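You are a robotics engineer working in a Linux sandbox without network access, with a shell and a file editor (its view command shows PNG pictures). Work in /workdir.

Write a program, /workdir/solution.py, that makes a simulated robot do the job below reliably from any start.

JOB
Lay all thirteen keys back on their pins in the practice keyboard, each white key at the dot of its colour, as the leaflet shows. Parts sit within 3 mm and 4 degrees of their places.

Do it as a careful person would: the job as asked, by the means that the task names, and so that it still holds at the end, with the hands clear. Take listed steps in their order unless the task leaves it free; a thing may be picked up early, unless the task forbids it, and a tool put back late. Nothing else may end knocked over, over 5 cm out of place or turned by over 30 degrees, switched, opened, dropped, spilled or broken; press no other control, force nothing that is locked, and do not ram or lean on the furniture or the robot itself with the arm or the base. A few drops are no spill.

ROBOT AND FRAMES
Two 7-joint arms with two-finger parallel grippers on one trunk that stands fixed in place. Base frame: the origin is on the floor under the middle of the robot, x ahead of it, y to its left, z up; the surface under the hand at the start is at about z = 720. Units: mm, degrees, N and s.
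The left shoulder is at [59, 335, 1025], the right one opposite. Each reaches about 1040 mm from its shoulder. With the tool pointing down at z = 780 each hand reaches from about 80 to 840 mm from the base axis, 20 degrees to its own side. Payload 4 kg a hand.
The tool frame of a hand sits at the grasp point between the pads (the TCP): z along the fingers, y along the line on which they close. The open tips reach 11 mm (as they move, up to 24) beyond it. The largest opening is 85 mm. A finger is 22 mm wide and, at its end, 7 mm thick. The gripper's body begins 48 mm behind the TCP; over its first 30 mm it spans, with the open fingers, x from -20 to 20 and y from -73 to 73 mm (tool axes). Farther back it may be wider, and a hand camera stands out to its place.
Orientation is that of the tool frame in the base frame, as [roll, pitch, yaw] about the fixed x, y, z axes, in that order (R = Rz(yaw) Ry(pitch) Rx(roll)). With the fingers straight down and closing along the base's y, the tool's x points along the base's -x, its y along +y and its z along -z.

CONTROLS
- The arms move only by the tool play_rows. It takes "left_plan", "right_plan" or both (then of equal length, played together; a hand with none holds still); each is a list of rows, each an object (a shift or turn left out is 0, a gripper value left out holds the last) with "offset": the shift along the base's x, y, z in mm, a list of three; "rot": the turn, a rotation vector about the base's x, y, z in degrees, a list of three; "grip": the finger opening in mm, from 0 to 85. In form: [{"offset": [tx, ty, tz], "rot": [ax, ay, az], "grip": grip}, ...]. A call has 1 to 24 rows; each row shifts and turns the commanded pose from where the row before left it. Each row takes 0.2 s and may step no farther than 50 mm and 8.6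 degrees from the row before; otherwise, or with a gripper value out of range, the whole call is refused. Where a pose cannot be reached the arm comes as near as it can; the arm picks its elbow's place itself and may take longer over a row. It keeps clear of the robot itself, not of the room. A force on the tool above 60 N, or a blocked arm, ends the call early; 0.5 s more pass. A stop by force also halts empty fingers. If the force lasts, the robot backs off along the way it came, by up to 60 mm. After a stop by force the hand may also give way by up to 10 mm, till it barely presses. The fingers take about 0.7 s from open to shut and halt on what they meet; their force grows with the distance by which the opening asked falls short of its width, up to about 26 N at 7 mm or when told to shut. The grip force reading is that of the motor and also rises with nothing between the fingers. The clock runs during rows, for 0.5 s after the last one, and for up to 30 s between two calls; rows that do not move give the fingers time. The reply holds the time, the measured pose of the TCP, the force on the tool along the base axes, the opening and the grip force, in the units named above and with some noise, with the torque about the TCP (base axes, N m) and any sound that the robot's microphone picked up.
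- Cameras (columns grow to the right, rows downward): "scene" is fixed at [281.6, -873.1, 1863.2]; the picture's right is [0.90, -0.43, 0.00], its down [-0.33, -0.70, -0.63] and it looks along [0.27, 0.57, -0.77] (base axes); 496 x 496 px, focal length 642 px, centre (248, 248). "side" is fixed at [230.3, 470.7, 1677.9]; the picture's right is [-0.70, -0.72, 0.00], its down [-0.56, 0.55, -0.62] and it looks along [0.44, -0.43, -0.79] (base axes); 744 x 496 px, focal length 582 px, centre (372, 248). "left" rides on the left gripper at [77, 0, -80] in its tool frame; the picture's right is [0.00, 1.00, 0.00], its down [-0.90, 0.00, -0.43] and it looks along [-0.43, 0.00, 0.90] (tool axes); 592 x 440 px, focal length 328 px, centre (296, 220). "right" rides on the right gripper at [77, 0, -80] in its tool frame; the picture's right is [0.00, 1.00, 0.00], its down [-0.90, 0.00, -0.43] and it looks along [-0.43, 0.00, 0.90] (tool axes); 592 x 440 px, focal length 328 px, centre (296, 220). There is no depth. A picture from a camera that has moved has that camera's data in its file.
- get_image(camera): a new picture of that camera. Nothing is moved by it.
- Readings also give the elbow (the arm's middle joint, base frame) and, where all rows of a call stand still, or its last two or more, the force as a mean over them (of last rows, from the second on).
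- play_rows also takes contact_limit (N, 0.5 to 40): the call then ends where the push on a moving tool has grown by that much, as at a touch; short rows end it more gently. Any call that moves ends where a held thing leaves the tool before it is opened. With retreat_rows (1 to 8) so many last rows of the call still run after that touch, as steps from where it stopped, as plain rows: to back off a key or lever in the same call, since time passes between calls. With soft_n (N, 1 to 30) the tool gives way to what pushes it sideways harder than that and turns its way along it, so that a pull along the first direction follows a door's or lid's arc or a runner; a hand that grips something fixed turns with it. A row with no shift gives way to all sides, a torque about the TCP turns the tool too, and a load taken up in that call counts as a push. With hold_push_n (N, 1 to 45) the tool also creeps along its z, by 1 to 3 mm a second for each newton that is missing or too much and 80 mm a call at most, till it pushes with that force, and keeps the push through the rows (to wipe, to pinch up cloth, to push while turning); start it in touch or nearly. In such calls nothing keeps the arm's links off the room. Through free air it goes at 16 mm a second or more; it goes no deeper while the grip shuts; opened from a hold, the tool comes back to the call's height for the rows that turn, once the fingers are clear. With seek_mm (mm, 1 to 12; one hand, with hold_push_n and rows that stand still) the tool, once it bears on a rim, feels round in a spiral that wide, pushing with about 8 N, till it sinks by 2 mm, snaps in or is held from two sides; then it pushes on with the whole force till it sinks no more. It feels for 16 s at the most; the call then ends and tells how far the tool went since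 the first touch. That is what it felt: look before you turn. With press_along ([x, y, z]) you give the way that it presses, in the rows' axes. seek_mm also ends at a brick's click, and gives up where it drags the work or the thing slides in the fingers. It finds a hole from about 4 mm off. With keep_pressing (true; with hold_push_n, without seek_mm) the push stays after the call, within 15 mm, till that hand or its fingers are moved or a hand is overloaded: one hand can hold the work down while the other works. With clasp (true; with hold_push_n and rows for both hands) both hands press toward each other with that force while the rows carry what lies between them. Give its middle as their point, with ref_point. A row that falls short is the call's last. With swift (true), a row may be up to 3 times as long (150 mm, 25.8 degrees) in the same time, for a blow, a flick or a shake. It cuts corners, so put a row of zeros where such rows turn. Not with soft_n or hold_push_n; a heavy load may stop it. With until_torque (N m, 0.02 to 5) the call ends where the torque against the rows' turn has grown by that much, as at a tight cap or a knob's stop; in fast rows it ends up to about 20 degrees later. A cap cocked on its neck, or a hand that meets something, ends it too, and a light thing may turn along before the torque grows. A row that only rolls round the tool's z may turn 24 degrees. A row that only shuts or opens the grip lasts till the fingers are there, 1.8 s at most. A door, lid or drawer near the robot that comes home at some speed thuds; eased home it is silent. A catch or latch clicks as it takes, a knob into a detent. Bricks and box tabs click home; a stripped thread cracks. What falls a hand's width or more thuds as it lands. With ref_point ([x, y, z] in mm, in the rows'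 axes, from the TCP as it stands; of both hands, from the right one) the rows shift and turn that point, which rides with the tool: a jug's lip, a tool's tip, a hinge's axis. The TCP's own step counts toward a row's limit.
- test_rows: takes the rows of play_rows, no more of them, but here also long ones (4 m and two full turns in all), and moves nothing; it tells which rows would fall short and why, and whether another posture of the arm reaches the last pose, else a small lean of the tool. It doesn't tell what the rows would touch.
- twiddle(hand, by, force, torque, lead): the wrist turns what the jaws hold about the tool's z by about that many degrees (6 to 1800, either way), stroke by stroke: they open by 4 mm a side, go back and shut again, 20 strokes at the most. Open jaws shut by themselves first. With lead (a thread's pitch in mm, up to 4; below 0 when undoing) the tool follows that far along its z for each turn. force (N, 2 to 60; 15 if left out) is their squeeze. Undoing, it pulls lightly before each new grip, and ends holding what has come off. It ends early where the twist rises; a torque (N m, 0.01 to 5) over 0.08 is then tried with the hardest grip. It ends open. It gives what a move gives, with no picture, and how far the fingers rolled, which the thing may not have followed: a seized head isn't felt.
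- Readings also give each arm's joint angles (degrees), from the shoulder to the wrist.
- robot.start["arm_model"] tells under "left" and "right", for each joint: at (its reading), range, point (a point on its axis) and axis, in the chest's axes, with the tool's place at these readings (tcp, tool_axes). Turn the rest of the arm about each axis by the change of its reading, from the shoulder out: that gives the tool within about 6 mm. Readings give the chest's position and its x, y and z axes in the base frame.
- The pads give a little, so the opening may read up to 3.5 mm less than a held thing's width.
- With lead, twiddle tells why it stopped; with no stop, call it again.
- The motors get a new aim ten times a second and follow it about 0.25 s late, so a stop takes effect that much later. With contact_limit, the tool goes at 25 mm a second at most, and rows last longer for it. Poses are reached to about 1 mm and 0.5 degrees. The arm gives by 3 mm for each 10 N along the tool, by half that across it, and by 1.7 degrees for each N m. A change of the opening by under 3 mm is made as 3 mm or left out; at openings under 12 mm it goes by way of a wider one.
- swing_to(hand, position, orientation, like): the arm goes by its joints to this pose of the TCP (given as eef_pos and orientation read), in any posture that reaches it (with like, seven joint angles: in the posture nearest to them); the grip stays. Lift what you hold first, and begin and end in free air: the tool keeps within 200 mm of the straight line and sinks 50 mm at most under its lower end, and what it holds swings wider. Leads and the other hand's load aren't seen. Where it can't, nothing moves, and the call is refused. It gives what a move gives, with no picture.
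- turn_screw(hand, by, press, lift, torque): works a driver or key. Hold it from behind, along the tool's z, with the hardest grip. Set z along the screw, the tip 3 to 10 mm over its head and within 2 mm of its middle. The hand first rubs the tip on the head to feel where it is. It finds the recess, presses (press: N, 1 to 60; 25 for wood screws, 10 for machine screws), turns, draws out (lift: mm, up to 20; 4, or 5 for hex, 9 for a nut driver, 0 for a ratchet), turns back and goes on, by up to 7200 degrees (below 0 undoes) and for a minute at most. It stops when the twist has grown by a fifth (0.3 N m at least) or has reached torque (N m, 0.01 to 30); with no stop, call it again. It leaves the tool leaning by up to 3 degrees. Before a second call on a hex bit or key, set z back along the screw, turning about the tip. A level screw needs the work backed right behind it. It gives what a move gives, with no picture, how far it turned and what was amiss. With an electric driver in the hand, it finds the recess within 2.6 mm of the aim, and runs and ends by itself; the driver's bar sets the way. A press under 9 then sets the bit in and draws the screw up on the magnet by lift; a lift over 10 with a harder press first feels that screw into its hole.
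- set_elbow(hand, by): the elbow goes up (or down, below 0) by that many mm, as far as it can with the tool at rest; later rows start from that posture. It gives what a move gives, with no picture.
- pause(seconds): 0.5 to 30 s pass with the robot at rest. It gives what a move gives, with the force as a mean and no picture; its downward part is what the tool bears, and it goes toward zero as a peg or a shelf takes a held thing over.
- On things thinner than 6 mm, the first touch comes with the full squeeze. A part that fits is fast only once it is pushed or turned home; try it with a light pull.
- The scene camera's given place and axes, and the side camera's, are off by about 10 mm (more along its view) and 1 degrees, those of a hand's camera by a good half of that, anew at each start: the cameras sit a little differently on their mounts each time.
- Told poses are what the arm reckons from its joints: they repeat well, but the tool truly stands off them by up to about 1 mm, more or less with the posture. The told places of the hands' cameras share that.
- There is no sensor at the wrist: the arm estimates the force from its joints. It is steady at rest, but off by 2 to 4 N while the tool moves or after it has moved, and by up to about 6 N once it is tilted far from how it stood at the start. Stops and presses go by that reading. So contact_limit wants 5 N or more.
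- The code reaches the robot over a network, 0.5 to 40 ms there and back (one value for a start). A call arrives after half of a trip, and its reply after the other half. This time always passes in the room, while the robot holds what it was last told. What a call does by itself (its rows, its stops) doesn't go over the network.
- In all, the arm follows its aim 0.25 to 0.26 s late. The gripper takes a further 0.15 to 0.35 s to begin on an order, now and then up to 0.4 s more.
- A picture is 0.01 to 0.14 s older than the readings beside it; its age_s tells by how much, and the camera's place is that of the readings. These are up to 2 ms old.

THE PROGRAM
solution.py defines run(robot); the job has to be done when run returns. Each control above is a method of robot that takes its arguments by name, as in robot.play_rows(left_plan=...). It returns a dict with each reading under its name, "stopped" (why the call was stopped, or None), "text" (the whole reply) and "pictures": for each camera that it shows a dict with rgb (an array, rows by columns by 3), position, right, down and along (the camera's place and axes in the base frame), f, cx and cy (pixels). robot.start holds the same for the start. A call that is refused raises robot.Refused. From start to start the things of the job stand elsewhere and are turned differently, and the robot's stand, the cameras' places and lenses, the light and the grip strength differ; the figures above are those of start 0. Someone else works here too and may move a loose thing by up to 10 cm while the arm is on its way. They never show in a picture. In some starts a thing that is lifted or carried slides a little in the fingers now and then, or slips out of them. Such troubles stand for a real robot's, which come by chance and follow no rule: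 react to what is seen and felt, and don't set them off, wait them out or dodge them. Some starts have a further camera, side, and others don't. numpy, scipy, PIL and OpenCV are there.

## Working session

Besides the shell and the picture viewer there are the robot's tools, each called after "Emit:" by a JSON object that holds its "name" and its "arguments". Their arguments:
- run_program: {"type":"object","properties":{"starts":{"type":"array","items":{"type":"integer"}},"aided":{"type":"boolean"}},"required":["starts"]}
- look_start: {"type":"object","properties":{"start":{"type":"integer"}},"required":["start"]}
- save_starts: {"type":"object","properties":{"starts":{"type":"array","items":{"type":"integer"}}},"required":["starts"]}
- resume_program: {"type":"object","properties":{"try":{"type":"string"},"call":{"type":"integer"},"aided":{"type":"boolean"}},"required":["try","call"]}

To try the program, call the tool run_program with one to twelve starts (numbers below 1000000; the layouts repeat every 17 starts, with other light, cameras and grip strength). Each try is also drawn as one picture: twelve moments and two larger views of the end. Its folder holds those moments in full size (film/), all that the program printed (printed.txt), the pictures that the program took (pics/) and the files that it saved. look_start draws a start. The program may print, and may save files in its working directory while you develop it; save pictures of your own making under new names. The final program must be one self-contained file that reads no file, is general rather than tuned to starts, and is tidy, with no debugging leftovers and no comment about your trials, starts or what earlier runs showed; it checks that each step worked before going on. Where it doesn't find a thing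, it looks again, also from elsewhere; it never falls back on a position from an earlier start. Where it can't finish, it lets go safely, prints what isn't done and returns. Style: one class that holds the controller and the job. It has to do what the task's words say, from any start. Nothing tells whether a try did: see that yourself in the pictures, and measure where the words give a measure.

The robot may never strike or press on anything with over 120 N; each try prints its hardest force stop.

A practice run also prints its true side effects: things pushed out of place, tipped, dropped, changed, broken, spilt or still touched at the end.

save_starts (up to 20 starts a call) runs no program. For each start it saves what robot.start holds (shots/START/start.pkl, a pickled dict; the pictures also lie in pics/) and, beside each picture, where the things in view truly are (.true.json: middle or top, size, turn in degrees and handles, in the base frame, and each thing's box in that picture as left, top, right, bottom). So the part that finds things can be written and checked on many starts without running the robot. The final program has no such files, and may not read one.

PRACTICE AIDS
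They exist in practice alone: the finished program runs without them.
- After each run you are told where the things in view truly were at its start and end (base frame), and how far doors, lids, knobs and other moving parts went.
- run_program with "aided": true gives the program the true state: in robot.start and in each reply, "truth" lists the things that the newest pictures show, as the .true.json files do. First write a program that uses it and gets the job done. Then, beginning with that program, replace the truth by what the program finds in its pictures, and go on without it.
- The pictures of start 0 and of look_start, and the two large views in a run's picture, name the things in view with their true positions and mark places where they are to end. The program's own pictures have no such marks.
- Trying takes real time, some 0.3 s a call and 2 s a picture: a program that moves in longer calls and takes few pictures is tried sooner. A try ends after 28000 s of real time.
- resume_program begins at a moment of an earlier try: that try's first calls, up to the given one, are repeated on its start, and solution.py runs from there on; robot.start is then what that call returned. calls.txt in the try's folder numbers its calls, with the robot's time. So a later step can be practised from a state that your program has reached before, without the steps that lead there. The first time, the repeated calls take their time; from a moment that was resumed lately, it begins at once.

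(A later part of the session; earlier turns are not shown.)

View /workdir/tmp/m.png

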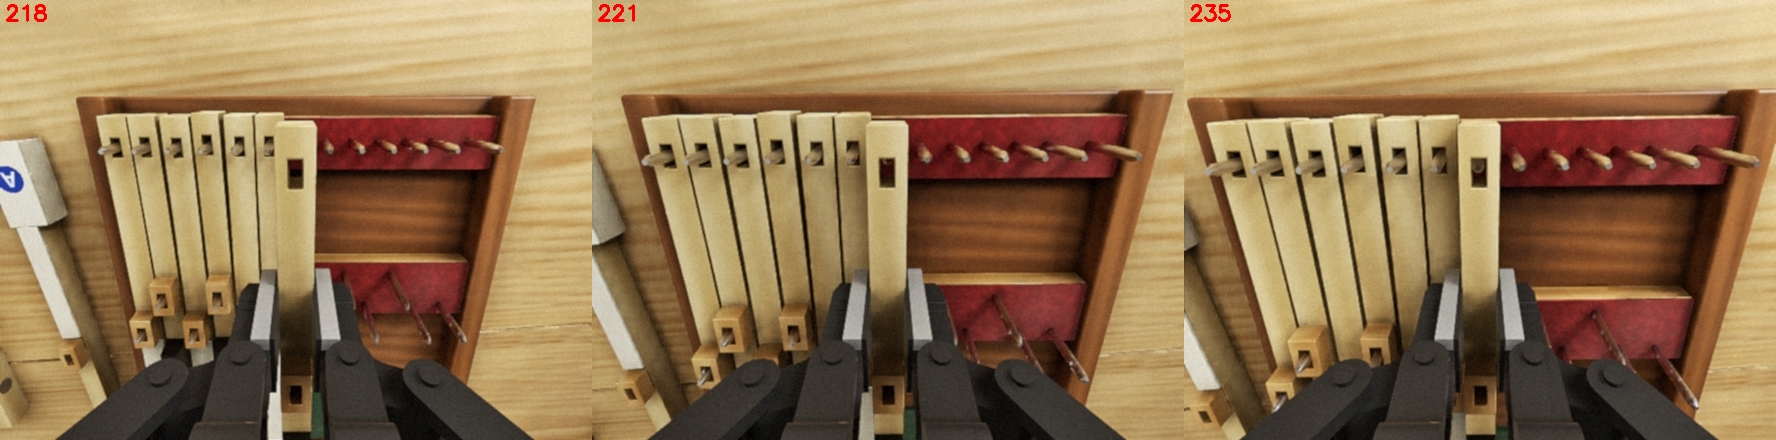

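```bash
cd /workdir && wc -l src/*.py && cat build.sh && cat src/c_job.py
```

```text
  380 src/a_model.py
  352 src/b_vision.py
  933 src/c_job.py
   80 src/dev.py
 1745 total
#!/bin/bash
cd /workdir
cat src/a_model.py src/b_vision.py src/c_job.py > solution.py
if [ "$1" = dev ]; then echo "EXTRA = '$(cat src/extra.txt)'.split()" >> solution.py; cat src/dev.py >> solution.py; fi
if [ -n "$2" ]; then cat "$2" >> solution.py; fi
python3 -c "import runpy,time;t=time.time();runpy.run_path('solution.py');print('loads in %.1fs'%(time.time()-t))"


# ---------------------------------------------------------------- grasps

def hand_pose(tip, heading, lean):
    """The tool with its fingertips at tip, its camera towards heading, its fingers leaning that way."""
    return pose(*tip, heading, -lean, 180) @ pose(z=-FINGER_TIP)


@cache
def finger_skin(opening):
    """Points on the outside of both fingers and their links, in the tool's axes."""
    inner, across = opening / 2, np.linspace(-FINGER_HALF, FINGER_HALF, 9)
    sides, back = [-FINGER_HALF, FINGER_HALF], FINGER_TIP - np.arange(3, 42, 3)
    one = np.vstack([lattice(across, inner + np.array([0, 4, 8]), [FINGER_TIP]),
                     lattice(sides, inner + np.array([0, 4, 8]), back),
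                     lattice(across, inner + np.array([11, 15]), [FINGER_TIP - 5]),
                     lattice(sides, inner + np.array([11, 15]), back[1:]),
                     lattice(sides, inner + np.array([19, 23]), back[6:]),
                     lattice([-18, 0, 18], np.arange(inner, 72, 5), [FINGER_TIP - 52])])
    return np.vstack([one, one * (1, -1, 1)])


@cache
def hand_skin(opening):
    """The same for the whole hand, with its camera, the box opposite to that, and the wrist."""
    ring = np.exp(2j * np.pi * np.arange(24) / 24)
    rings = [np.c_[radius * ring.real, radius * ring.imag, np.full(24, -back)]
             for back in range(96, 330, 9) for radius in [38 if back < 255 else 57]]
    return np.vstack([finger_skin(opening), lattice([-20, 20], span(60, 6), range(-96, -20, 6)), *rings,
                      lattice(range(65, 91, 5), span(24, 6), [-80]), lattice([72], span(48, 8), [-135]),
                      lattice([-40, -46, -52], span(24, 4), range(-132, -83, 4))])


def relief(things, floor=TABLE):
    """A map of how high the things stand over the floor, a millimetre to the cell, widened for safety."""
    points = np.vstack([carried(item.pose, item.shape.tops) for item in things])
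    corner = np.floor(points[:, :2].min(0)) - 5
    cells = np.round(points[:, :2] - corner).astype(int)
    heights = np.full(cells.max(0) + 6, floor, np.float32)
    np.maximum.at(heights, tuple(cells.T), points[:, 2].astype(np.float32))
    margin = np.sum(lattice(span(2, 1), span(2, 1)) ** 2, axis=1).reshape(5, 5) <= 4
    return Record(corner=corner, heights=cv2.dilate(heights, margin.astype(np.uint8)))


def lift_to_clear(points, ground):
    """How far each set of points must rise to stand above a relief (below 0: its room)."""
    cells = np.round(points[..., :2] - ground.corner).astype(int).clip(0, np.array(ground.heights.shape) - 1)
    return np.max(ground.heights[cells[..., 0], cells[..., 1]] - points[..., 2], axis=-1)


@cache
def side_grasps(kind, quarter):
    """The ways to hold a key by its sides. Those that keep a slot in the camera's sight serve to lay it."""
    shape, grasps = key_shape(kind, quarter), []
    for (x0, y0, z0), (x1, y1, z1) in shape.grips:
        places = np.arange(x0 + (3 if x0 == shape.front else 15), x1 - (2 if x1 == shape.tail else 13), 4)
        for x, lean, way, depth in product(places, range(0, 46, 5), (1, -1), (min(15, z1 - z0 - 2.5), 8)):
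            if not shape.front < x + 45 * way < shape.tail + 15:
                continue
            tip = (x, (y0 + y1) / 2, z1 - depth + FINGER_HALF * np.sin(np.radians(lean)))
            cost = 0.08 * abs(x - 15) + 0.1 * abs(lean - 15) + 1.6 * (15 - depth) + 2 * (way < 0)
            sighted = -62 < x < shape.guide - 18 and any(12 < way * (slot - x) < 70 + lean for slot in (0, shape.guide))
            grasps.append((hand_pose(tip, 90 - 90 * way, lean), y1 - y0, cost + 3 * (not sighted), sighted))
    return Record(**dict(zip(("tools", "widths", "costs", "sighted"), map(np.array, zip(*grasps)))))


def rolling_grasps(shape):
    """The ways to roll a fallen key: grasp, width held, roll about its length, sidestep on the way in, cost.

    A key on its side is held by the two ends of its button, so that both fingers stay above it when
    it stands again. A key on its back is tipped onto its side first.
    """
    if shape.quarter == 2:
        return [(hand_pose((x, 0, shape.height - 7), heading, 0), shape.width, roll, 0, 0.1 * x)
                for x, heading, roll in product((24, 44), (0, 180), (-42, 42))]
    side, ways = shape.quarter - 2, []
    for slant, roll, cost in ((15, 78, 0), (10, 72, 2), (15, 72, 3), (20, 72, 6), (48, 78, 6), (55, 82, 4)):
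        angle = np.radians(slant)
        z = shape.height / 2 - 5 + FINGER_HALF * np.sin(angle)
        y = shape.width / 2 + min(FINGER_HALF * np.cos(angle), (shape.height - z) / np.tan(angle))
        heading, lean = (90 * side, -slant) if slant < 45 else (-90 * side, slant)
        ways.append((hand_pose((0, side * y, z), heading, lean), 18, side * roll, 4 * side, cost))
    return ways


def pressing_poses(shape):
    """Poses of the shut hand with its fingertips on top of a key's lever, and their costs."""
    ways = lattice([-26, 26, 42], span(8, 4), range(0, 46, 15), [0, 180])
    ways = np.vstack([ways, lattice([-26, 26, 42], span(12, 4), [0], [-90, 90])])
    tools = [hand_pose((x, y, shape.height + FINGER_HALF * np.sin(np.radians(lean))), heading, lean)
             for x, y, lean, heading in ways]
    return np.array(tools), np.abs(ways) @ (0.1, 1, 0.2, 0)


# ---------------------------------------------------------------- the job

class KeyboardJob:
    """Moves the arms, keeps track of the frame and the keys, and lays the keys one by one."""

    CARRY = PIN_TOP + 22             # a carried key's underside above the table
    HOVER = PIN_TOP + 8              # the same, right over its pins
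    FULL_REACH = 724                 # from the shoulder to the wrist
    TOUCH, TUG = 8, 6                # N: the push that ends a lowering, the pull that ends a lift

    def __init__(self, robot):
        self.robot = robot
        self.reading = robot.start
        self.arms = {hand: self.read_arm(hand) for hand in HANDS}
        self.frame = None            # the frame's pose
        self.row = None              # axes along the row in which the frame and the keys lie
        self.border = None           # lines round the part of the table that they first took up
        self.seated = ()             # places whose keys sit on their pins
        self.loose = []              # the other keys, as last seen
        self.origin = None           # where the key in hand was taken from
        self.trail = None            # where the key that was last handled should be
        self.lost = 0                # how many keys a whole survey did not find
        self.failures = 0            # since the last key was seated; a detour counts as part of one
        self.tries = [0] * len(NOTES)
        self.chance = np.random.default_rng(0)
        self.drops = {}

    # ------------------------------------------------------------ the arms

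    def read_arm(self, hand):
        start = self.robot.start
        model = start["arm_model"][hand]
        joints = np.array(model["point"])
        shoulder = np.array([*joints[0, :2], joints[1, 2]])
        tool = self.measured(hand)
        return Record(shoulder=shoulder @ np.array(start["chest axes"]) + start["chest position"],
                      upper=np.linalg.norm(joints[3] - joints[1]), fore=np.linalg.norm(joints[5] - joints[3]),
                      wrist=np.linalg.norm(model["tcp"] - joints[5]), sense=np.sign(model["axis"][0][2]),
                      mount=inverse(tool) @ camera_pose(start["pictures"][hand]), mount_error=None,
                      aim=tool, parked=False, held=None)

    def measured(self, hand):
        roll, pitch, yaw = self.reading[f"{hand}_orientation"]
        return pose(*self.reading[f"{hand}_eef_pos"], yaw, pitch, roll)

    def opening(self, hand):
        return self.reading[f"{hand}_gripper_width"]

    def wrist_offset(self, hand, tools):
        """From the shoulder to the wrist, for one pose of the tool or many."""
        arm = self.arms[hand]
        return tools[..., :3, 3] - arm.wrist * tools[..., :3, 2] - arm.shoulder

    def twist(self, hand, tools):
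        """How far the hand's camera side is turned away from the arm's own direction."""
        return wrapped(bearing(tools[..., :2, 0].T) - bearing(self.wrist_offset(hand, tools).T))

    def strain(self, hand, tools):
        """A cost for poses near the end of the arm's reach or its wrist's turn; endless beyond, or across the chest."""
        offset = self.wrist_offset(hand, tools)
        reach, twist = np.linalg.norm(offset, axis=-1), np.abs(self.twist(hand, tools))
        across = -np.sign(self.arms[hand].shoulder[1]) * bearing(offset.T)
        cost = 0.25 * np.maximum(reach - 690, 0) + 0.05 * np.maximum(340 - reach, 0) + 0.1 * np.maximum(twist - 140, 0)
        return np.where((reach < self.FULL_REACH) & (reach > 290) & (twist < 176) & (across < 74), cost, np.inf)

    def posture(self, hand, tool):
        """The joint angles that reach the pose with the elbow up."""
        arm, offset = self.arms[hand], self.wrist_offset(hand, tool)
        reach = min(np.linalg.norm(offset), self.FULL_REACH)
        inner = np.arccos((arm.upper ** 2 + reach ** 2 - arm.fore ** 2) / (2 * arm.upper * reach))
        bend = np.degrees(np.arccos((reach ** 2 - arm.upper ** 2 - arm.fore ** 2) / (2 * arm.upper * arm.fore)))
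        swing, lift = bearing(offset), np.degrees(np.arccos(unit(offset)[2]) - inner)
        rest = (inverse(pose(yaw=swing, pitch=lift + bend)) @ tool @ pose(yaw=180))[:3, :3]
        roll, flex, spin = Rotation.from_matrix(rest).as_euler("ZYZ", degrees=True)
        if abs(roll) > 90:
            roll, flex, spin = wrapped(roll + 180), -flex, wrapped(spin + 180)
        return [float(angle) for angle in
                (arm.sense * swing, lift, 0, bend, -arm.sense * roll, flex, -arm.sense * spin)]

    def path(self, hand, start, goal, pace):
        """Poses one row apart. The wrist goes straight and turns the way that its joint allows."""
        arm = self.arms[hand]
        wrists = self.wrist_offset(hand, np.array([start, goal]))
        turn = (self.twist(hand, goal) - self.twist(hand, start) + wrapped(bearing(wrists[1]) - bearing(wrists[0])))
        tilt = step_between(start, pose(yaw=-turn) @ goal) * (0, 0, 0, 1, 1, 1)
        angle = abs(turn) + np.linalg.norm(tilt)
        if np.linalg.norm(step_between(start, goal)[3:]) < 10:
            turn, tilt = 0, step_between(start, goal) * (0, 0, 0, 1, 1, 1)
            angle = np.linalg.norm(tilt)
        lever = arm.wrist * np.radians(np.linalg.norm(tilt) + abs(turn) * np.linalg.norm(start[:2, 2]))
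        length = np.linalg.norm(goal[:3, 3] - start[:3, 3]) + (lever if angle > 10 else 0)
        count = int(max(length / pace, angle / 7)) + 1
        poses = []
        for share in np.arange(1, count + 1) / count:
            tool = pose(yaw=share * turn) @ nudged(start, share * tilt)
            tool[:3, 3] = arm.shoulder + wrists[0] + share * (wrists[1] - wrists[0]) + arm.wrist * tool[:3, 2]
            poses.append(at_height(tool, start[2, 3] + share * (goal[2, 3] - start[2, 3])))
        return poses

    @staticmethod
    def rows(poses):
        return [{"offset": (after[:3, 3] - before[:3, 3]).tolist(),
                 "rot": Rotation.from_matrix(after[:3, :3] @ before[:3, :3].T).as_rotvec(degrees=True).tolist()}
                for before, after in zip(poses, poses[1:])]

    def move(self, hand, *goals, pace=40, grip=None, feel=0):
        """Goes through the goals, and tells whether it got to the last. With feel, a force of that size stops it."""
        arm = self.arms[hand]
        arm.parked = False
        poses = [arm.aim]
        for goal in goals:
            poses += self.path(hand, poses[-1], goal, 5 if feel else pace)
        poses += poses[-1:] * 2
        rows = self.rows(poses)
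        if grip is not None:
            rows[0]["grip"] = float(grip)
        limit = {"contact_limit": feel} if feel else {}
        for first in range(0, len(rows), 24):
            self.reading = self.robot.play_rows(**{f"{hand}_plan": rows[first:first + 24]}, **limit)
            arm.aim = poses[min(first + 24, len(rows))]
            miss = step_between(arm.aim, self.measured(hand))
            if self.reading["stopped"] or np.linalg.norm(miss[:3]) > 6 or np.linalg.norm(miss[3:]) > 3:
                arm.aim = self.measured(hand)
                return False
            arm.aim = nudged(arm.aim, 0.25 * miss)
        return True

    def stroke(self, hand, goal):
        """Goes to the goal while pressing lightly down on what the fingertips touch."""
        arm = self.arms[hand]
        rows = self.rows([arm.aim, *self.path(hand, arm.aim, goal, 4)])
        self.reading = self.robot.play_rows(**{f"{hand}_plan": [{}] * 4 + rows},
                                            hold_push_n=self.TOUCH, press_along=[0, 0, -1])
        arm.aim = self.measured(hand)
        return not self.reading["stopped"]

    def grip(self, hand, opening):
        self.reading = self.robot.play_rows(**{f"{hand}_plan": [{"grip": float(opening)}, {}, {}]})

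    def swing(self, hand, tool):
        """Takes the arm to the pose by its joints, with the elbow up."""
        try:
            self.reading = self.robot.swing_to(hand=hand, position=tool[:3, 3].tolist(),
                                               orientation=angles_of(tool).tolist(), like=self.posture(hand, tool))
        except self.robot.Refused:
            return False
        self.arms[hand].aim = self.measured(hand)
        return not self.reading["stopped"]

    def in_reach(self, hand, tool, reach=695):
        """The pose, shifted towards the shoulder or away from it as far as the arm needs."""
        offset, tool = self.wrist_offset(hand, tool), tool.copy()
        rooms = np.sqrt(np.maximum(np.square([300, reach]) - offset[2] ** 2, 1))
        tool[:2, 3] += unit(offset[:2]) * np.clip(np.linalg.norm(offset[:2]), *rooms) - offset[:2]
        return tool

    def cramped(self, hand):
        """Whether the elbow or the wrist has wandered far from the posture for this pose."""
        angles = self.reading[f"{hand}_joint angles"]
        return abs(angles[2]) > 55 or abs(angles[4]) > 120

    def travel(self, hand, goal, grip=None):
        """Takes the empty hand up, over everything on the table, and down to the goal."""
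        self.park(HANDS[1 - HANDS.index(hand)])
        arm = self.arms[hand]
        safe = TABLE + PIN_TOP + 70
        for _ in range(2):
< truncated lines 275-649 >
    def make_room(self, key, action, planner):
        """A move of another key without which there would be a way for this one, or None."""
        for other in sorted(self.others(key), key=partial(gap_between, key)):
            way = self.way_for(key, [item for item in self.around(key) if item is not other], action, planner)
            if way:
                needed = (key, other, thing(key.shape, way[2].goal))
                plan = self.plan_relay(other, self.around(other),
                                       lambda moved, _: min(gap_between(moved, item) for item in needed) > 12)
                if plan:
                    return self.relay, other, plan
        return None

    def candidates(self, place):
        """The loose keys that may belong to a place: upright ones first, black ones from left to right."""
        kind = KINDS[place]
        way = np.sign(self.frame[:2, 1] @ self.row[:2, 1])
        keys = [key for key in self.loose if key.shape.kind == kind or key.shape.quarter and BLACK not in (kind, key.shape.kind)]
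        return sorted(keys, key=lambda key: (key.shape.quarter > 0, -way * middle(key) @ self.row[:3, 1]))

    # ------------------------------------------------------------ handling a key

    def holding(self, hand):
        """Whether a key is still between the fingers."""
        if self.opening(hand) < 6:
            self.arms[hand].held = None
        return self.arms[hand].held is not None

    def approach(self, key, plan):
        """Brings the fingers just over a key, with two looks on the way to see that it still lies there."""
        hand, around = plan.hand, self.around(key)
        above = at_height(key.pose, max(key.pose[2, 3] + 60, TABLE + self.CARRY + 10))
        if not (self.ready(hand) and self.travel(hand, above @ plan.grasp, grip=plan.width + plan.play)):
            return False
        self.loose = self.others(key)
        for height in (40, 30):
            view = self.look(hand)
            poses = level_poses(key.pose, 5, 2) @ inverse(key.pose) @ as_seen(key).pose
            seen = fit([view], best_of([view], as_seen(key), poses, around), ON_TABLE, around)
            if seen.score >= (0.55 if key.shape.quarter else 0.65):
                key.pose = rolled(seen, -key.tilt)
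            elif seen.count >= 15 and lies_flat(key):
                return False
            if not self.move(hand, raised(key.pose @ pose(y=plan.sidestep), height) @ plan.grasp, pace=25):
                return False
        return True

    def take(self, key, plan, by_sight=True):
        """Shuts the fingers on a key, and tells by their opening, and by sight, whether they hold it as planned."""
        hand = plan.hand
        if not self.approach(key, plan):
            return False
        self.origin = key.pose
        way_in = [key.pose @ pose(y=share * plan.sidestep) @ plan.grasp for share in (1, -0.15)]
        if self.move(hand, *way_in, feel=self.TOUCH) or np.linalg.norm((self.measured(hand) - way_in[-1])[:3, 3]) < 3:
            self.grip(hand, 0)
            if abs(self.opening(hand) - plan.width) < 3.5 or not lies_flat(key) and self.opening(hand) > 8:
                x, _, z, _, pitch, _ = step_between(key.pose @ plan.grasp, self.measured(hand))
                self.arms[hand].held = thing(key.shape, inverse(nudged(plan.grasp, (x, 0, z, 0, pitch, 0))))
                if not by_sight or self.check_hold(hand, self.look(hand)) or not lies_flat(key):
                    return True
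        self.let_go(hand, plan.width + plan.play)
        return False

    def let_go(self, hand, opening):
        self.grip(hand, opening)
        self.arms[hand].held = None
        self.move(hand, raised(self.arms[hand].aim, 50), pace=15)

    def bring(self, hand, *poses, **how):
        """Takes the held key through the poses, and tells whether it got there."""
        held = self.arms[hand].held
        arrived = self.move(hand, *(where @ inverse(held.pose) for where in poses), **how)
        self.trail = middle(thing(held.shape, self.measured(hand) @ held.pose))
        return self.holding(hand) and arrived

    def in_hand(self, hand):
        arm = self.arms[hand]
        return thing(arm.held.shape, arm.aim @ arm.held.pose)

    def lift(self, hand):
        """Lifts the held key clear, its lower end first. Off the frame it goes by feel, since a pin may catch."""
        key = self.in_hand(hand)
        stops = [] if lies_flat(key) else [at_height(levelled(key.pose), underside_top(key))]
        return self.bring(hand, *stops, self.lifted(key), pace=20, feel=self.TUG * self.over_frame(middle(key)))

    def carry(self, hand, goal):
        """Brings the lifted key over the goal."""
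        heights = (self.in_hand(hand).pose[2, 3], TABLE + self.CARRY)
        return self.bring(hand, *(at_height(goal, height) for height in heights), pace=30)

    def check_hold(self, hand, view):
        """Measures how far the key has slid in the fingers. False if it has tipped, or is not to be seen there."""
        held = self.arms[hand].held
        pinch = carried(inverse(held.pose), (0, 0, FINGER_TIP - 6))
        key = thing(held_shape(held.shape, pinch), view.tool @ held.pose @ pose(*pinch))
        slides = lattice(span(15, 0.75), [0], span(6, 1), [0], span(12, 1.5), [0])
        seen = best_of([view], key, nudged(key.pose, slides), costs=np.abs(slides) @ (5, 0, 12, 0, 12, 0) / 1000)
        seen = fit([view], seen, (1.5, 0.7, 1, 0.2, 0.5, 0.5))
        if seen.score < 0.65:
            return seen.count < 15
        # One view tells the depth and the pitch too roughly to steer by.
        x, y, depth, _, pitch, yaw = step_between(key.pose, seen.pose)
        held.pose = held.pose @ pose(*pinch) @ pose(x, y, 0, yaw) @ pose(*-pinch)
        return abs(depth) < 5 and abs(pitch) < 5

    def lower(self, hand, spot):
        """Lowers the held key at the spot until it touches."""
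        self.bring(hand, put_on_table(self.arms[hand].held.shape, spot), feel=self.TOUCH)

    def set_down(self, hand, spot):
        """Puts the held key on the table at the spot or, if it can't get there, down where it is."""
        width = self.opening(hand)
        arrived = self.lift(hand) and self.carry(hand, spot) and self.bring(hand, raised(spot, 40), pace=20)
        if self.holding(hand):
            self.lower(hand, spot if arrived else self.in_hand(hand).pose)
        self.let_go(hand, width + 8)
        return arrived

    def on_pins(self, place, key):
        """Whether both pins of the place have entered the slots of a key at that pose."""
        mouths = carried(inverse(self.frame) @ key, [(0, 0, 0), (GUIDE_X - PIN_X[place], 0, 0)])
        pins = [(PIN_X[place], PIN_Y[place]), (GUIDE_X, PIN_Y[place])]
        return np.all(np.abs(mouths[:, :2] - pins) < (6, 4)) and np.all(mouths[:, 2] < (PIN_TOP - 7, GUIDE_TOP - 4))

    def lower_onto_pins(self, hand, place):
        """Lowers the held key over its two pins, and tells whether they went in."""
        arm = self.arms[hand]
        for _ in range(3):
            if not (self.lift(hand) and self.check_hold(hand, self.look(hand))
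                    and self.carry(hand, self.frame @ seat(place))):
                return False
            view = self.look(hand)
            if not self.check_hold(hand, view):
                return False
            key = thing(arm.held.shape, view.tool @ arm.held.pose)
            found = self.frame_in(view, self.frame, 3, (1.5, 1.5, 0.5, 0.1, 0.1, 0.3), [key])
            drop = self.drop_height(place, inverse(arm.held.pose)[None])[0]
            if found is None or drop > 25:
                return False
            self.frame = at_height(levelled(found), TABLE)
            goal = self.frame @ seat(place)
            if self.bring(hand, at_height(goal, TABLE + self.HOVER), pace=10):
                self.bring(hand, raised(goal, drop), feel=self.TOUCH)
            if not self.holding(hand):
                return False
            view = self.look(hand)
            if self.check_hold(hand, view) and self.on_pins(place, view.tool @ arm.held.pose):
                return True
        return False

    def is_home(self, key, place):
        error = step_between(self.frame @ seat(place), key.pose @ key.shape.roll)
        return key.shape.kind == KINDS[place] and np.all(np.abs(error) < (3, 2.5, 4, 5, 2.5, 2))

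    def sits(self, view, place):
        """Whether the view shows the right key home on the pins of a place."""
        shape = KEYS[KINDS[place]]
        around = [thing(frame_shape(tuple(other for other in self.seated if other != place)), self.frame)]
        seen = fit([view], thing(shape, self.frame @ seat(place)), (0.5, 0.5, 4, 0.5, 1.5, 0.7), around)
        # Ebony against the frame's dark floor shows no outline, so only the other edges are judged.
        edges = edges_in_sight(view, thing(some_edges(shape, ~shape.outline), seen.pose), around)
        return (len(edges.points) >= 30 and agreement(view, edges, seen.pose[None])[0] > 0.7
                and self.is_home(seen, place) and not 28 < dot_error(view, seen) < np.inf)

    def inspect(self, places):
        """Looks at the frame and keeps as seated only those of the places whose keys are seen to be home."""
        hand = min(self.hands_for(self.frame[:3, 3]), key=lambda hand: self.arms[hand].parked)
        doubtful = list(places)
        for height, aside in ((330, 0), (290, -40), (290, 40)):
            if doubtful and self.ready(hand):
                view = self.view_of(hand, carried(self.frame, (0, aside, 0)) - 35 * self.row[:3, 0], height)
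                found = self.frame_in(view, self.frame, 4)
                if found is None and not self.seek_frame():
                    return False
                self.frame = self.frame if found is None else found
                doubtful = [place for place in doubtful if not self.sits(view, place)]
        self.seated = tuple(sorted({*self.seated, *places} - {*doubtful}))
        return not doubtful

    def lay(self, key, plan, place):
        """Takes a key to its pins. One that will not go on is put back where it was."""
        hand = plan.hand
        if not self.take(key, plan):
            return False
        if self.lower_onto_pins(hand, place):
            self.let_go(hand, plan.width + 6)
        elif self.holding(hand):
            self.set_down(hand, self.origin)
            self.seek_frame()
            return False
        return self.over_frame(self.trail) and self.inspect([place])

    def relay(self, key, plan):
        """Moves a key to another spot on the table."""
        if not self.take(key, plan):
            return False
        done = self.set_down(plan.hand, plan.goal)
        if not lies_flat(key):
            self.seek_frame()
        return done

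    def drag(self, key, plan):
        """Draws a key a little way over the table under the shut fingertips."""
        hand, arm = plan.hand, self.arms[plan.hand]
        shift = pose(*plan.goal[:3, 3] - key.pose[:3, 3])
        if not self.approach(key, plan):
            return False
        touched = not self.move(hand, raised(key.pose, -6) @ plan.grasp, feel=self.TOUCH)
        done = touched and self.stroke(hand, shift @ arm.aim)
        self.move(hand, raised(arm.aim, 50), pace=15)
        return done

    def roll(self, key, plan):
        """Lifts a fallen key a little, rolls it about its length and sets it down again."""
        hand = plan.hand
        if not self.take(key, plan, by_sight=False):
            return False
        shift = plan.goal[:3, 3] - rolled(key, plan.roll)[:3, 3]
        turning = [raised(pose(*share * shift) @ rolled(key, share * plan.roll), 12) for share in np.linspace(0, 1, 14)]
        done = self.bring(hand, *turning, pace=8) and self.bring(hand, plan.goal, feel=2 * self.TOUCH)
        if self.holding(hand) and not done:
            self.lower(hand, self.in_hand(hand).pose)
        self.let_go(hand, plan.width + plan.play)
        return done

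    # ------------------------------------------------------------ the whole job

    def next_action(self):
        """What to do next. A key that lies on something goes to the table first.

        The places are served from left to right, but one that keeps failing is put off.
        """
        for key in self.loose:
            plan = None if lies_flat(key) else self.plan_relay(key, self.around(key), lambda moved, ground: True)
            if plan:
                return self.relay, key, plan
        for place in sorted(self.open_places(), key=lambda place: self.tries[place] // 7):
            self.tries[place] += 1
            tasks = [(key, self.roll, self.plan_roll) if key.shape.quarter else
                     (key, partial(self.lay, place=place), partial(self.plan_lay, place=place))
                     for key in self.candidates(place)]
            for key, action, planner in tasks:
                step = self.way_for(key, self.around(key), action, planner)
                if step:
                    return step
            for task in tasks[:1]:
                step = self.make_room(*task)
                if step:
                    return step
        return None

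    def act(self, action, key, plan):
        """Does one action, and looks for the key afterwards unless it has ended on its pins."""
        before, self.trail = len(self.seated), middle(key)
        done = action(key, plan)
        self.failures = 0 if len(self.seated) > before else self.failures + (0.4 if done else 1)
        if len(self.seated) == before and self.frame is not None:
            self.search_near(at_height(pose(*self.trail), TABLE)[:3, 3])
            if len(self.missing()) > self.lost:
                self.survey()

    def work(self):
        if not self.seek_frame():
            return
        self.take_stock()
        fresh_looks = 0
        for _ in range(5 * len(NOTES)):
            if len(self.seated) == len(NOTES) and self.inspect(self.seated):
                return
            step = self.next_action() if self.frame is not None and self.failures < 10 else None
            if step:
                self.act(*step)
            elif fresh_looks < 2 and self.seek_frame():
                fresh_looks += 1
                self.inspect(range(len(NOTES)))
                self.loose, self.failures = [], self.failures // 2
                self.survey()
            else:
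                return

    def run(self):
        try:
            self.work()
        except self.robot.Refused as refusal:
            print(f"The robot refused a move: {refusal}")
        finally:
            for hand in HANDS:
                if self.holding(hand):
                    self.set_down(hand, self.origin)
                self.park(hand)
            left = ", ".join(NOTES[place] for place in self.open_places())
            print(f"Not laid on their pins: {left}" if left else "All thirteen keys sit on their pins.")


def run(robot):
    KeyboardJob(robot).run()
```

```bash
cd /workdir && sed -n 270,652p src/c_job.py
```

```text
    def park(self, hand):
        """Takes a hand out of the way to its own side, and further round if the frame lies on that side."""
        arm = self.arms[hand]
        if arm.parked:
            return
        side = np.sign(arm.shoulder[1])
        aside = 0 if self.frame is None else side * bearing(self.frame[:2, 3])
        heading = side * np.clip(2 * aside, 17, 75)
        home = hand_pose(carried(pose(*arm.shoulder[:2], TABLE + 260, heading), (360, 0, 0)), heading, 10)
        up = self.in_reach(hand, at_height(arm.aim, max(arm.aim[2, 3], TABLE + 200)), self.FULL_REACH)
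        if abs(self.twist(hand, arm.aim)) > 90 or not self.move(hand, up, home) or self.cramped(hand):
            self.move(hand, up)
            self.swing(hand, home)
        arm.parked = True

    # ------------------------------------------------------------ looking

    def look(self, hand):
        arm = self.arms[hand]
        picture = self.robot.get_image(camera=hand)["pictures"][hand]
        told = camera_pose(picture)
        tool = told @ inverse(arm.mount)
        known = arm.mount_error is not None
        view = make_view(picture, nudged(told, arm.mount_error) if known else told,
                         [thing(gripper_shape(self.opening(hand), 1.5 if known else 8), tool)])
        view.told, view.tool = told, tool
        return view

    def view_of(self, hand, point, height, lean=25, turn=0):
        """Looks at a point of the table with open jaws from that height, leaning as near to lean as the arm can."""
        arm = self.arms[hand]
        heading = bearing(point[:2] - arm.shoulder[:2]) + turn
        options = []
        for slant in range(-10, 46, 5):
            tool = hand_pose((0, 0, 0), heading, slant)
            camera = tool @ arm.mount
            tool[:3, 3] += (*point[:2], TABLE) + camera[:3, 2] * height / camera[2, 2] - camera[:3, 3]
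            offset = self.wrist_offset(hand, tool)
            reach, ahead = np.linalg.norm(offset), offset[:2] @ unit(point[:2] - arm.shoulder[:2])
            options.append((max(reach - 695, 320 - reach, 140 - ahead, 0) * 10 + abs(slant - lean), tool))
        self.travel(hand, self.in_reach(hand, min(options, key=lambda option: option[0])[1]), grip=85)
        return self.look(hand)

    def hands_for(self, point):
        """The hands that can work at the frame, the nearest to the point first."""
        def distance(hand, to):
            return np.linalg.norm(to[:2] - self.arms[hand].shoulder[:2])

        frame = point if self.frame is None else self.frame[:3, 3]
        nearest = min(HANDS, key=lambda hand: distance(hand, frame))
        able = [hand for hand in HANDS if hand == nearest or distance(hand, frame) < 850]
        return sorted(able, key=lambda hand: distance(hand, point))

    def effort(self, hand, key, *tools):
        """A cost for working at a key with that hand in all these poses, or in each of many sets of them."""
        return sum(self.strain(hand, tool) for tool in tools) + 40 * (hand not in self.hands_for(middle(key)))

    def keyboard(self):
        return thing(frame_shape(self.seated), self.frame)

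    def over_frame(self, point):
        return np.all(np.abs(carried(inverse(self.frame), point)[:2]) < (144, 110))

    def others(self, key):
        return [other for other in self.loose if other is not key]

    def around(self, key):
        return [self.keyboard(), *self.others(key)]

    def frame_in(self, view, guess, shift, spread=ON_TABLE, others=()):
        """The frame's pose in the view, sought within shift of the guess, or None."""
        frame = thing(frame_shape(self.seated), guess)
        frame = best_of([view], frame, level_poses(guess, shift, shift / 3, max(1.0, shift / 8)), others)
        frame = fit([view], frame, spread, others)
        return frame.pose if frame.score > 0.6 and frame.count >= 25 else None

    def locate_frame(self, hand, near):
        """Looks for the frame from above the place given, wherever in the picture it may lie."""
        known = self.arms[hand].mount_error is not None
        for _ in range(2):
            view = self.view_of(hand, near, 380)
            score, rough = find_frame(view, near, 260, 4, self.seated)
            for turn in (0, 180):
                found = self.frame_in(view, rough @ pose(yaw=turn), 12, ON_TABLE if known else (8, 8, 8, 1, 1, 4))
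                if found is not None:
                    self.frame = at_height(levelled(found), TABLE)
                    return True
            if score < 0.15 or np.linalg.norm(rough[:2, 3] - near[:2]) < 40:
                break
            near = rough[:3, 3]
        return False

    def seek_frame(self):
        """Finds the frame where it last was, else from the hints of all cameras, else by a sweep round the robot."""
        if self.frame is not None and self.locate_frame(self.hands_for(self.frame[:3, 3])[0], self.frame[:3, 3]):
            return True
        self.frame, hints = None, []
        for hand in HANDS:
            self.park(hand)
        for name in self.robot.start["pictures"]:
            if name not in HANDS:
                picture = self.robot.get_image(camera=name)["pictures"][name]
                hints.append(find_frame(make_view(picture, camera_pose(picture)), (450, 0), 750, 8, self.seated))
        places = [where[:3, 3] for score, where in sorted(hints, key=lambda hint: -hint[0]) if score > 0.2]
        places += [carried(pose(yaw=angle), (680, 0, 0)) for angle in (0, -25, 25, -50, 50)]
        return any(self.locate_frame(self.hands_for(place)[0], place)
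                   for place in places if 350 < np.linalg.norm(place[:2]) < 950)

    def calibrate(self, hand):
        """Works out how the hand's camera truly sits on its mount, from seven views of the frame."""
        shape, first, sights = frame_shape(self.seated), self.frame, []
        values = np.zeros(9)                 # six steps of the camera, then the frame's shift and turn

        def frame_at(values):
            return thing(shape, first @ pose(*values[6:8], 0, values[8]))

        def errors(values):
            for view, _ in sights:
                view.camera = nudged(view.told, values[:6])
            weight = np.concatenate([edges.weight for _, edges in sights])
            return np.r_[values / (6, 6, 6, 0.7, 0.7, 0.7, 20, 20, 5), misses(sights, frame_at(values).pose) * weight]

        for aside, *stance in ((0, 290), (0, 235, 25, 35), (0, 215, 45), (0, 235, 25, -35), (0, 235, 5),
                               (-120, 310), (120, 310)):
            view = self.view_of(hand, carried(first, (0, aside, 0)), *stance)
            view.camera = nudged(view.told, values[:6])
            steps = lattice(span(12, 2), span(12, 2), span(9, 3), [0], [0], span(1.5, 0.75))
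            seen = best_of([view], frame_at(values), nudged(frame_at(values).pose, steps))
            seen = fit([view], seen, (4, 4, 4, 1, 1, 2))
            if seen.score > 0.6:
                sights.append((view, match_edges(view, seen, 2.5)))
                values = optimize.least_squares(errors, values, loss="soft_l1", f_scale=0.5).x
        if len(sights) < 6 or sights[-1][0] is not view:
            return False
        for reach in (3, 2.5, 2):
            errors(values)
            sights = [(view, match_edges(view, frame_at(values), reach)) for view, _ in sights]
            values = optimize.least_squares(errors, values, loss="cauchy", f_scale=0.5).x
        errors(values)
        if np.mean([agreement(view, edges, frame_at(values).pose[None]) for view, edges in sights]) < 0.6:
            return False
        self.arms[hand].mount_error, self.frame = values[:6], frame_at(values).pose
        return True

    def ready(self, hand):
        """Sees to it that the hand's camera is calibrated."""
        for _ in range(3):
            if self.arms[hand].mount_error is not None or self.calibrate(hand):
                return True
            self.locate_frame(hand, self.frame[:3, 3])
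        return False

    def open_places(self):
        return [place for place in range(len(NOTES)) if place not in self.seated]

    def missing(self):
        """The kinds of the keys that are neither seated nor known to lie loose, once for each key."""
        kinds = [KINDS[place] for place in self.open_places()]
        for key in sorted(self.loose, key=lambda key: key.shape.quarter):
            alike = [kind for kind in kinds if (kind == BLACK) == (key.shape.kind == BLACK)]
            if alike:
                kinds.remove(key.shape.kind if key.shape.kind in alike else alike[0])
        return kinds

    def note_keys(self, view):
        """Strikes out the loose keys that are no longer where the view should show them, and enters new ones."""
        for key in self.loose:
            seen = fit([view], as_seen(key), (1.5, 1.5, 0.5, 0.5, 0.3, 1), self.around(key))
            if seen.count > 50 and seen.score < 0.65:
                key.merit = 0
                if seen.score < (0.5 if lies_flat(key) else 0.35):
                    self.loose = self.others(key)
        done = [KINDS[place] for place in self.seated if KINDS[place] != BLACK]
        for key in find_upright_keys(view, [self.keyboard()]):
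            if not self.over_frame(middle(key)) and key.shape.kind not in done:
                self.loose = distinct([*self.loose, key])

    def note_fallen_key(self, views, point, black):
        """Enters a missing black or white key if the views show one, as seated if it has fallen onto its pins."""
        kinds = sorted({kind for kind in self.missing() if (kind == BLACK) == black}, key=KINDS.index)
        known = [thing(KEYS[KINDS[place]], self.frame @ seat(place)) for place in self.seated] + self.loose
        key = kinds and find_fallen_key(views, point, kinds, known, [self.keyboard(), *self.loose])
        if not key or key.merit < (0.5 if self.lost else 0.55):
            return False
        homes = [place for place in self.open_places() if self.is_home(key, place)]
        self.seated = tuple(sorted({*self.seated, *homes}))
        self.loose += [] if homes else [changed(squared(key), merit=key.merit)]
        return True

    def search_at(self, point, fallen=True):
        """Looks for upright keys round a point and, while keys are missing, from two more sides for fallen ones."""
        hand, views = self.hands_for(point)[0], []
        if not self.ready(hand):
            return
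        outward = pose(*point, bearing(point - self.arms[hand].shoulder))
        for aside, height in ((0, 370), (70, 325), (-70, 325)):
            views.append(self.view_of(hand, carried(outward, (-35, aside, 0)), height))
            self.note_keys(views[-1])
            if not (fallen and self.missing()):
                return
        for black in (True, False):
            while self.note_fallen_key(views, point, black):
                pass

    def search_near(self, point):
        """Looks at a place where something has changed, and round it while a key is missing."""
        self.search_at(point)
        for shift in ((0, 110, 0), (0, -110, 0), (90, 0, 0), (-70, 0, 0)):
            if len(self.missing()) > self.lost:
                self.search_at(point + self.row[:3, :3] @ shift)

    def survey(self, fallen=True):
        """Looks over the table on both sides of the frame, ever further out, until no key is missing."""
        rounds = [[(0, 230), (0, 420), (0, -230), (0, -400)], [(0, 330), (0, 550), (0, -320), (0, 0)],
                  [(ahead, aside) for ahead in (140, -80) for aside in (470, 230, -230, -450)]]
        for stops in rounds:
            points = [carried(self.row, (ahead, aside, 0)) for ahead, aside in stops]
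            for point in sorted(points, key=lambda point: self.arms[self.hands_for(point)[0]].parked):
                if self.missing():
                    self.search_at(point, fallen)
        self.lost = len(self.missing()) * fallen

    def take_stock(self):
        """Finds all keys, and notes the part of the table that is known to be clear of other things."""
        centre = self.frame[:3, 3]
        askew = (bearing(self.frame[:2, 0]) - bearing(centre) + 45) % 90 - 45
        self.row = pose(*centre, bearing(centre) + askew)
        self.survey(fallen=False)
        self.survey()
        taken = np.vstack([corners(item) for item in (self.keyboard(), *self.loose)])
        self.border = spatial.ConvexHull(taken[:, :2]).equations

    def outside(self, points):
        """How far the points lie beyond that part of the table."""
        return np.max(points[..., :2] @ self.border[:, :2].T + self.border[:, 2], axis=-1)

    # ------------------------------------------------------------ planning

    def drop_height(self, place, grasps):
        """How far above its seat a key must be let go, in each grasp, for the fingers to clear its neighbours."""
        points = carried(seat(place) @ grasps, finger_skin(KEYS[KINDS[place]].width + 6))
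        return np.maximum(lift_to_clear(points, relief([thing(frame_shape(self.seated), np.eye(4))], 0)) + 1.5, 1.0)

    def whim(self, size=None):
        """Small chance costs, so that what has failed is tried in another way."""
        return self.chance.uniform(0, 4 * np.clip(self.failures - 1, 0, 3), size)

    def lifted(self, key):
        """The level pose over the key that clears everything and lets no part of it sink."""
        return at_height(levelled(key.pose), max(TABLE + self.CARRY, underside_top(key) + 10))

    def plan_grasp(self, key, ground, goal, extra=0.0):
        """The best hand, grasp and opening to take the key and bring it over the goal, or None."""
        grasps = side_grasps(key.shape.kind, key.shape.quarter)
        stops = [key.pose, self.lifted(key), at_height(goal, TABLE + self.CARRY), goal]
        costs = np.array([self.effort(hand, key, *(stop @ grasps.tools for stop in stops)) for hand in HANDS])
        costs += grasps.costs + extra + self.whim(costs.shape)
        for play in self.plays(key):
            clear = self.fingers_clear(grasps, np.isfinite(costs).any(0), key.pose, play, ground)
            if clear.any():
                hand, i = np.unravel_index(np.where(clear, costs, np.inf).argmin(), costs.shape)
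                return Record(hand=HANDS[hand], grasp=grasps.tools[i], width=grasps.widths[i], play=play,
                              sidestep=0, goal=goal, cost=costs[hand, i])
        return None

    @staticmethod
    def plays(key):
        """By how much the fingers open wider than a key: where there is room, and at the least."""
        return np.array([12, 6]) + np.round(key.shape.height * np.sin(np.radians(abs(key.tilt))))

    @staticmethod
    def fingers_clear(grasps, which, where, play, ground):
        """Which of the chosen grasps of a key at that pose leave room for the fingers, open by play."""
        clear = np.zeros(len(which), bool)
        for width in np.unique(grasps.widths[which]):
            some = which & (grasps.widths == width)
            clear[some] = lift_to_clear(carried(where @ grasps.tools[some], finger_skin(width + play)), ground) < -1
        return clear

    def plan_lay(self, key, ground, place):
        """The way to bring an upright key straight to its pins, or None."""
        situation = (place, *self.seated)
        if situation not in self.drops:
            grasps = side_grasps(KINDS[place], 0)
            self.drops[situation] = np.where(grasps.sighted, self.drop_height(place, grasps.tools), np.inf)
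        drops = self.drops[situation]
        return self.plan_grasp(key, ground, self.frame @ seat(place),
                               np.where(drops < 22, drops + 2 * np.maximum(drops - 18, 0), np.inf))

    def plan_roll(self, key, ground):
        """The way to roll a fallen key towards upright where it lies, or None if there is no room or reach."""
        options, ways = [], rolling_grasps(key.shape) if lies_flat(key) else []
        for (grasp, width, roll, sidestep, cost), shift in product(ways, span(18, 6)):
            goal = put_on_table(key.shape, rolled(thing(key.shape, levelled(key.pose) @ pose(y=shift)), roll))
            tools = np.array([key.pose @ pose(y=sidestep), goal, raised(key.pose, self.CARRY), raised(goal, 50)]) @ grasp
            points = carried(tools[:2], hand_skin(width + 8)).reshape(-1, 3)
            beyond = self.outside(points)
            if (np.any((beyond > 25) & (points[:, 2] < TABLE + 70)) or lift_to_clear(points, ground) > -0.5
                    or lift_to_clear(carried(goal, key.shape.footprint + (0, 0, 4)), ground) > 0):
                continue
            cost += abs(shift) / 6 + max(beyond.max(), 0) / 50 + self.whim()
            options += [Record(hand=hand, grasp=grasp, width=width, play=8, sidestep=sidestep, goal=goal, roll=roll,
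                               cost=cost + self.effort(hand, key, *tools)) for hand in HANDS]
        return min((plan for plan in options if np.isfinite(plan.cost)), key=lambda plan: plan.cost, default=None)

    def on_clear_ground(self, shape, spots):
        """Whether a key at these poses lies, all but its very ends, on the part of the table that is known."""
        body = shape.footprint[(shape.footprint[:, 0] > shape.front + 30) & (shape.footprint[:, 0] < shape.tail - 30)]
        return self.outside(carried(spots, body)).max(-1) < 4

    def free_spots(self, key, around):
        """Poses for the key on the clear part of the table, apart from all else; the roomiest first."""
        taken = spatial.cKDTree(np.vstack([carried(other.pose, other.shape.footprint) for other in around])[:, :2])
        steps = lattice(span(90, 30), span(640, 6), [0], [0], [0], [0, 180])
        spots = nudged(self.row, steps) @ inverse(self.row) @ at_rest(key.shape, self.row)
        spots = spots[self.on_clear_ground(key.shape, spots)]
        room = taken.query(carried(spots, key.shape.footprint)[..., :2])[0].min(1)
        costs = np.linalg.norm(spots[:, :2, 3] - key.pose[:2, 3], axis=1) / 40 - np.minimum(room, 36)
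        costs += self.whim(len(spots)) - 2 * spots[:, :3, 0] @ self.frame[:3, 0]
        return [spots[i] for i in np.argsort(costs) if room[i] > 10]

    def plan_relay(self, key, around, suits):
        """The way to carry the key to a free spot that suits what is to follow, or None."""
        ground, grasps = relief(around), side_grasps(key.shape.kind, key.shape.quarter)
        clear = self.fingers_clear(grasps, np.isfinite(grasps.costs), key.pose, self.plays(key)[-1], ground)
        spots = self.free_spots(key, around)[:250] if clear.any() else ()
        for spot in spots:
            if all(suits(thing(key.shape, spot @ pose(error, error)), ground) for error in (0, -2.5, 2.5)):
                roomy = self.fingers_clear(grasps, clear, spot, 8, ground)
                plan = self.plan_grasp(key, ground, spot, np.where(roomy, 0, np.inf))
                if plan:
                    return plan
        return None

    def plan_drag(self, key, ground):
        """The way to draw a key that cannot be gripped where it lies to where it can, or None."""
        if self.plan_grasp(key, ground, key.pose):
            return None
        tools, costs = pressing_poses(key.shape)
        shifts = lattice(span(75, 25), span(24, 8), [0])
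        if key.shape.quarter % 2 == 0:       # on a narrow face, a key that is drawn sideways only rocks
            shifts = shifts[4 * np.abs(shifts[:, 1]) < np.abs(shifts[:, 0])]
        for shift in sorted(shifts, key=lambda shift: abs(shift[0]) / 3 + abs(abs(shift[1]) - 16) + self.whim()):
            goal = pose(*levelled(key.pose)[:3, :3] @ shift) @ key.pose
            body = carried(goal, key.shape.footprint + (0, 0, 4))
            if (lift_to_clear(body, ground) > 0 or not self.on_clear_ground(key.shape, goal)
                    or not self.plan_grasp(thing(key.shape, goal), ground, goal)):
                continue
            stops = [where @ tools for where in (raised(key.pose, self.CARRY), key.pose, goal)]
            clear = np.all([lift_to_clear(carried(stop, finger_skin(0)), ground) < -1 for stop in stops], axis=0)
            totals = [np.where(clear, costs + self.whim(len(costs)) + self.effort(hand, key, *stops), np.inf)
                      for hand in HANDS]
            hand, i = np.unravel_index(np.argmin(totals), np.shape(totals))
            if np.isfinite(totals[hand][i]):
                return Record(hand=HANDS[hand], grasp=tools[i], width=0, play=0, sidestep=0, goal=goal, cost=totals[hand][i])
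        return None

    def way_for(self, key, around, action, planner):
        """The action itself if it can be done with the key where it lies, else a move that makes it possible."""
        ground = relief(around)
        for step, planning in ((action, lambda: planner(key, ground)),
                               (self.relay, lambda: self.plan_relay(key, around, planner)),
                               (self.drag, lambda: self.plan_drag(key, ground))):
            plan = planning()
            if plan:
                return step, key, plan
        return None

    def make_room(self, key, action, planner):
        """A move of another key without which there would be a way for this one, or None."""
        for other in sorted(self.others(key), key=partial(gap_between, key)):
            way = self.way_for(key, [item for item in self.around(key) if item is not other], action, planner)
            if way:
                needed = (key, other, thing(key.shape, way[2].goal))
                plan = self.plan_relay(other, self.around(other),
                                       lambda moved, _: min(gap_between(moved, item) for item in needed) > 12)
                if plan:
                    return self.relay, other, plan
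        return None

    def candidates(self, place):
        """The loose keys that may belong to a place: upright ones first, black ones from left to right."""
        kind = KINDS[place]
```

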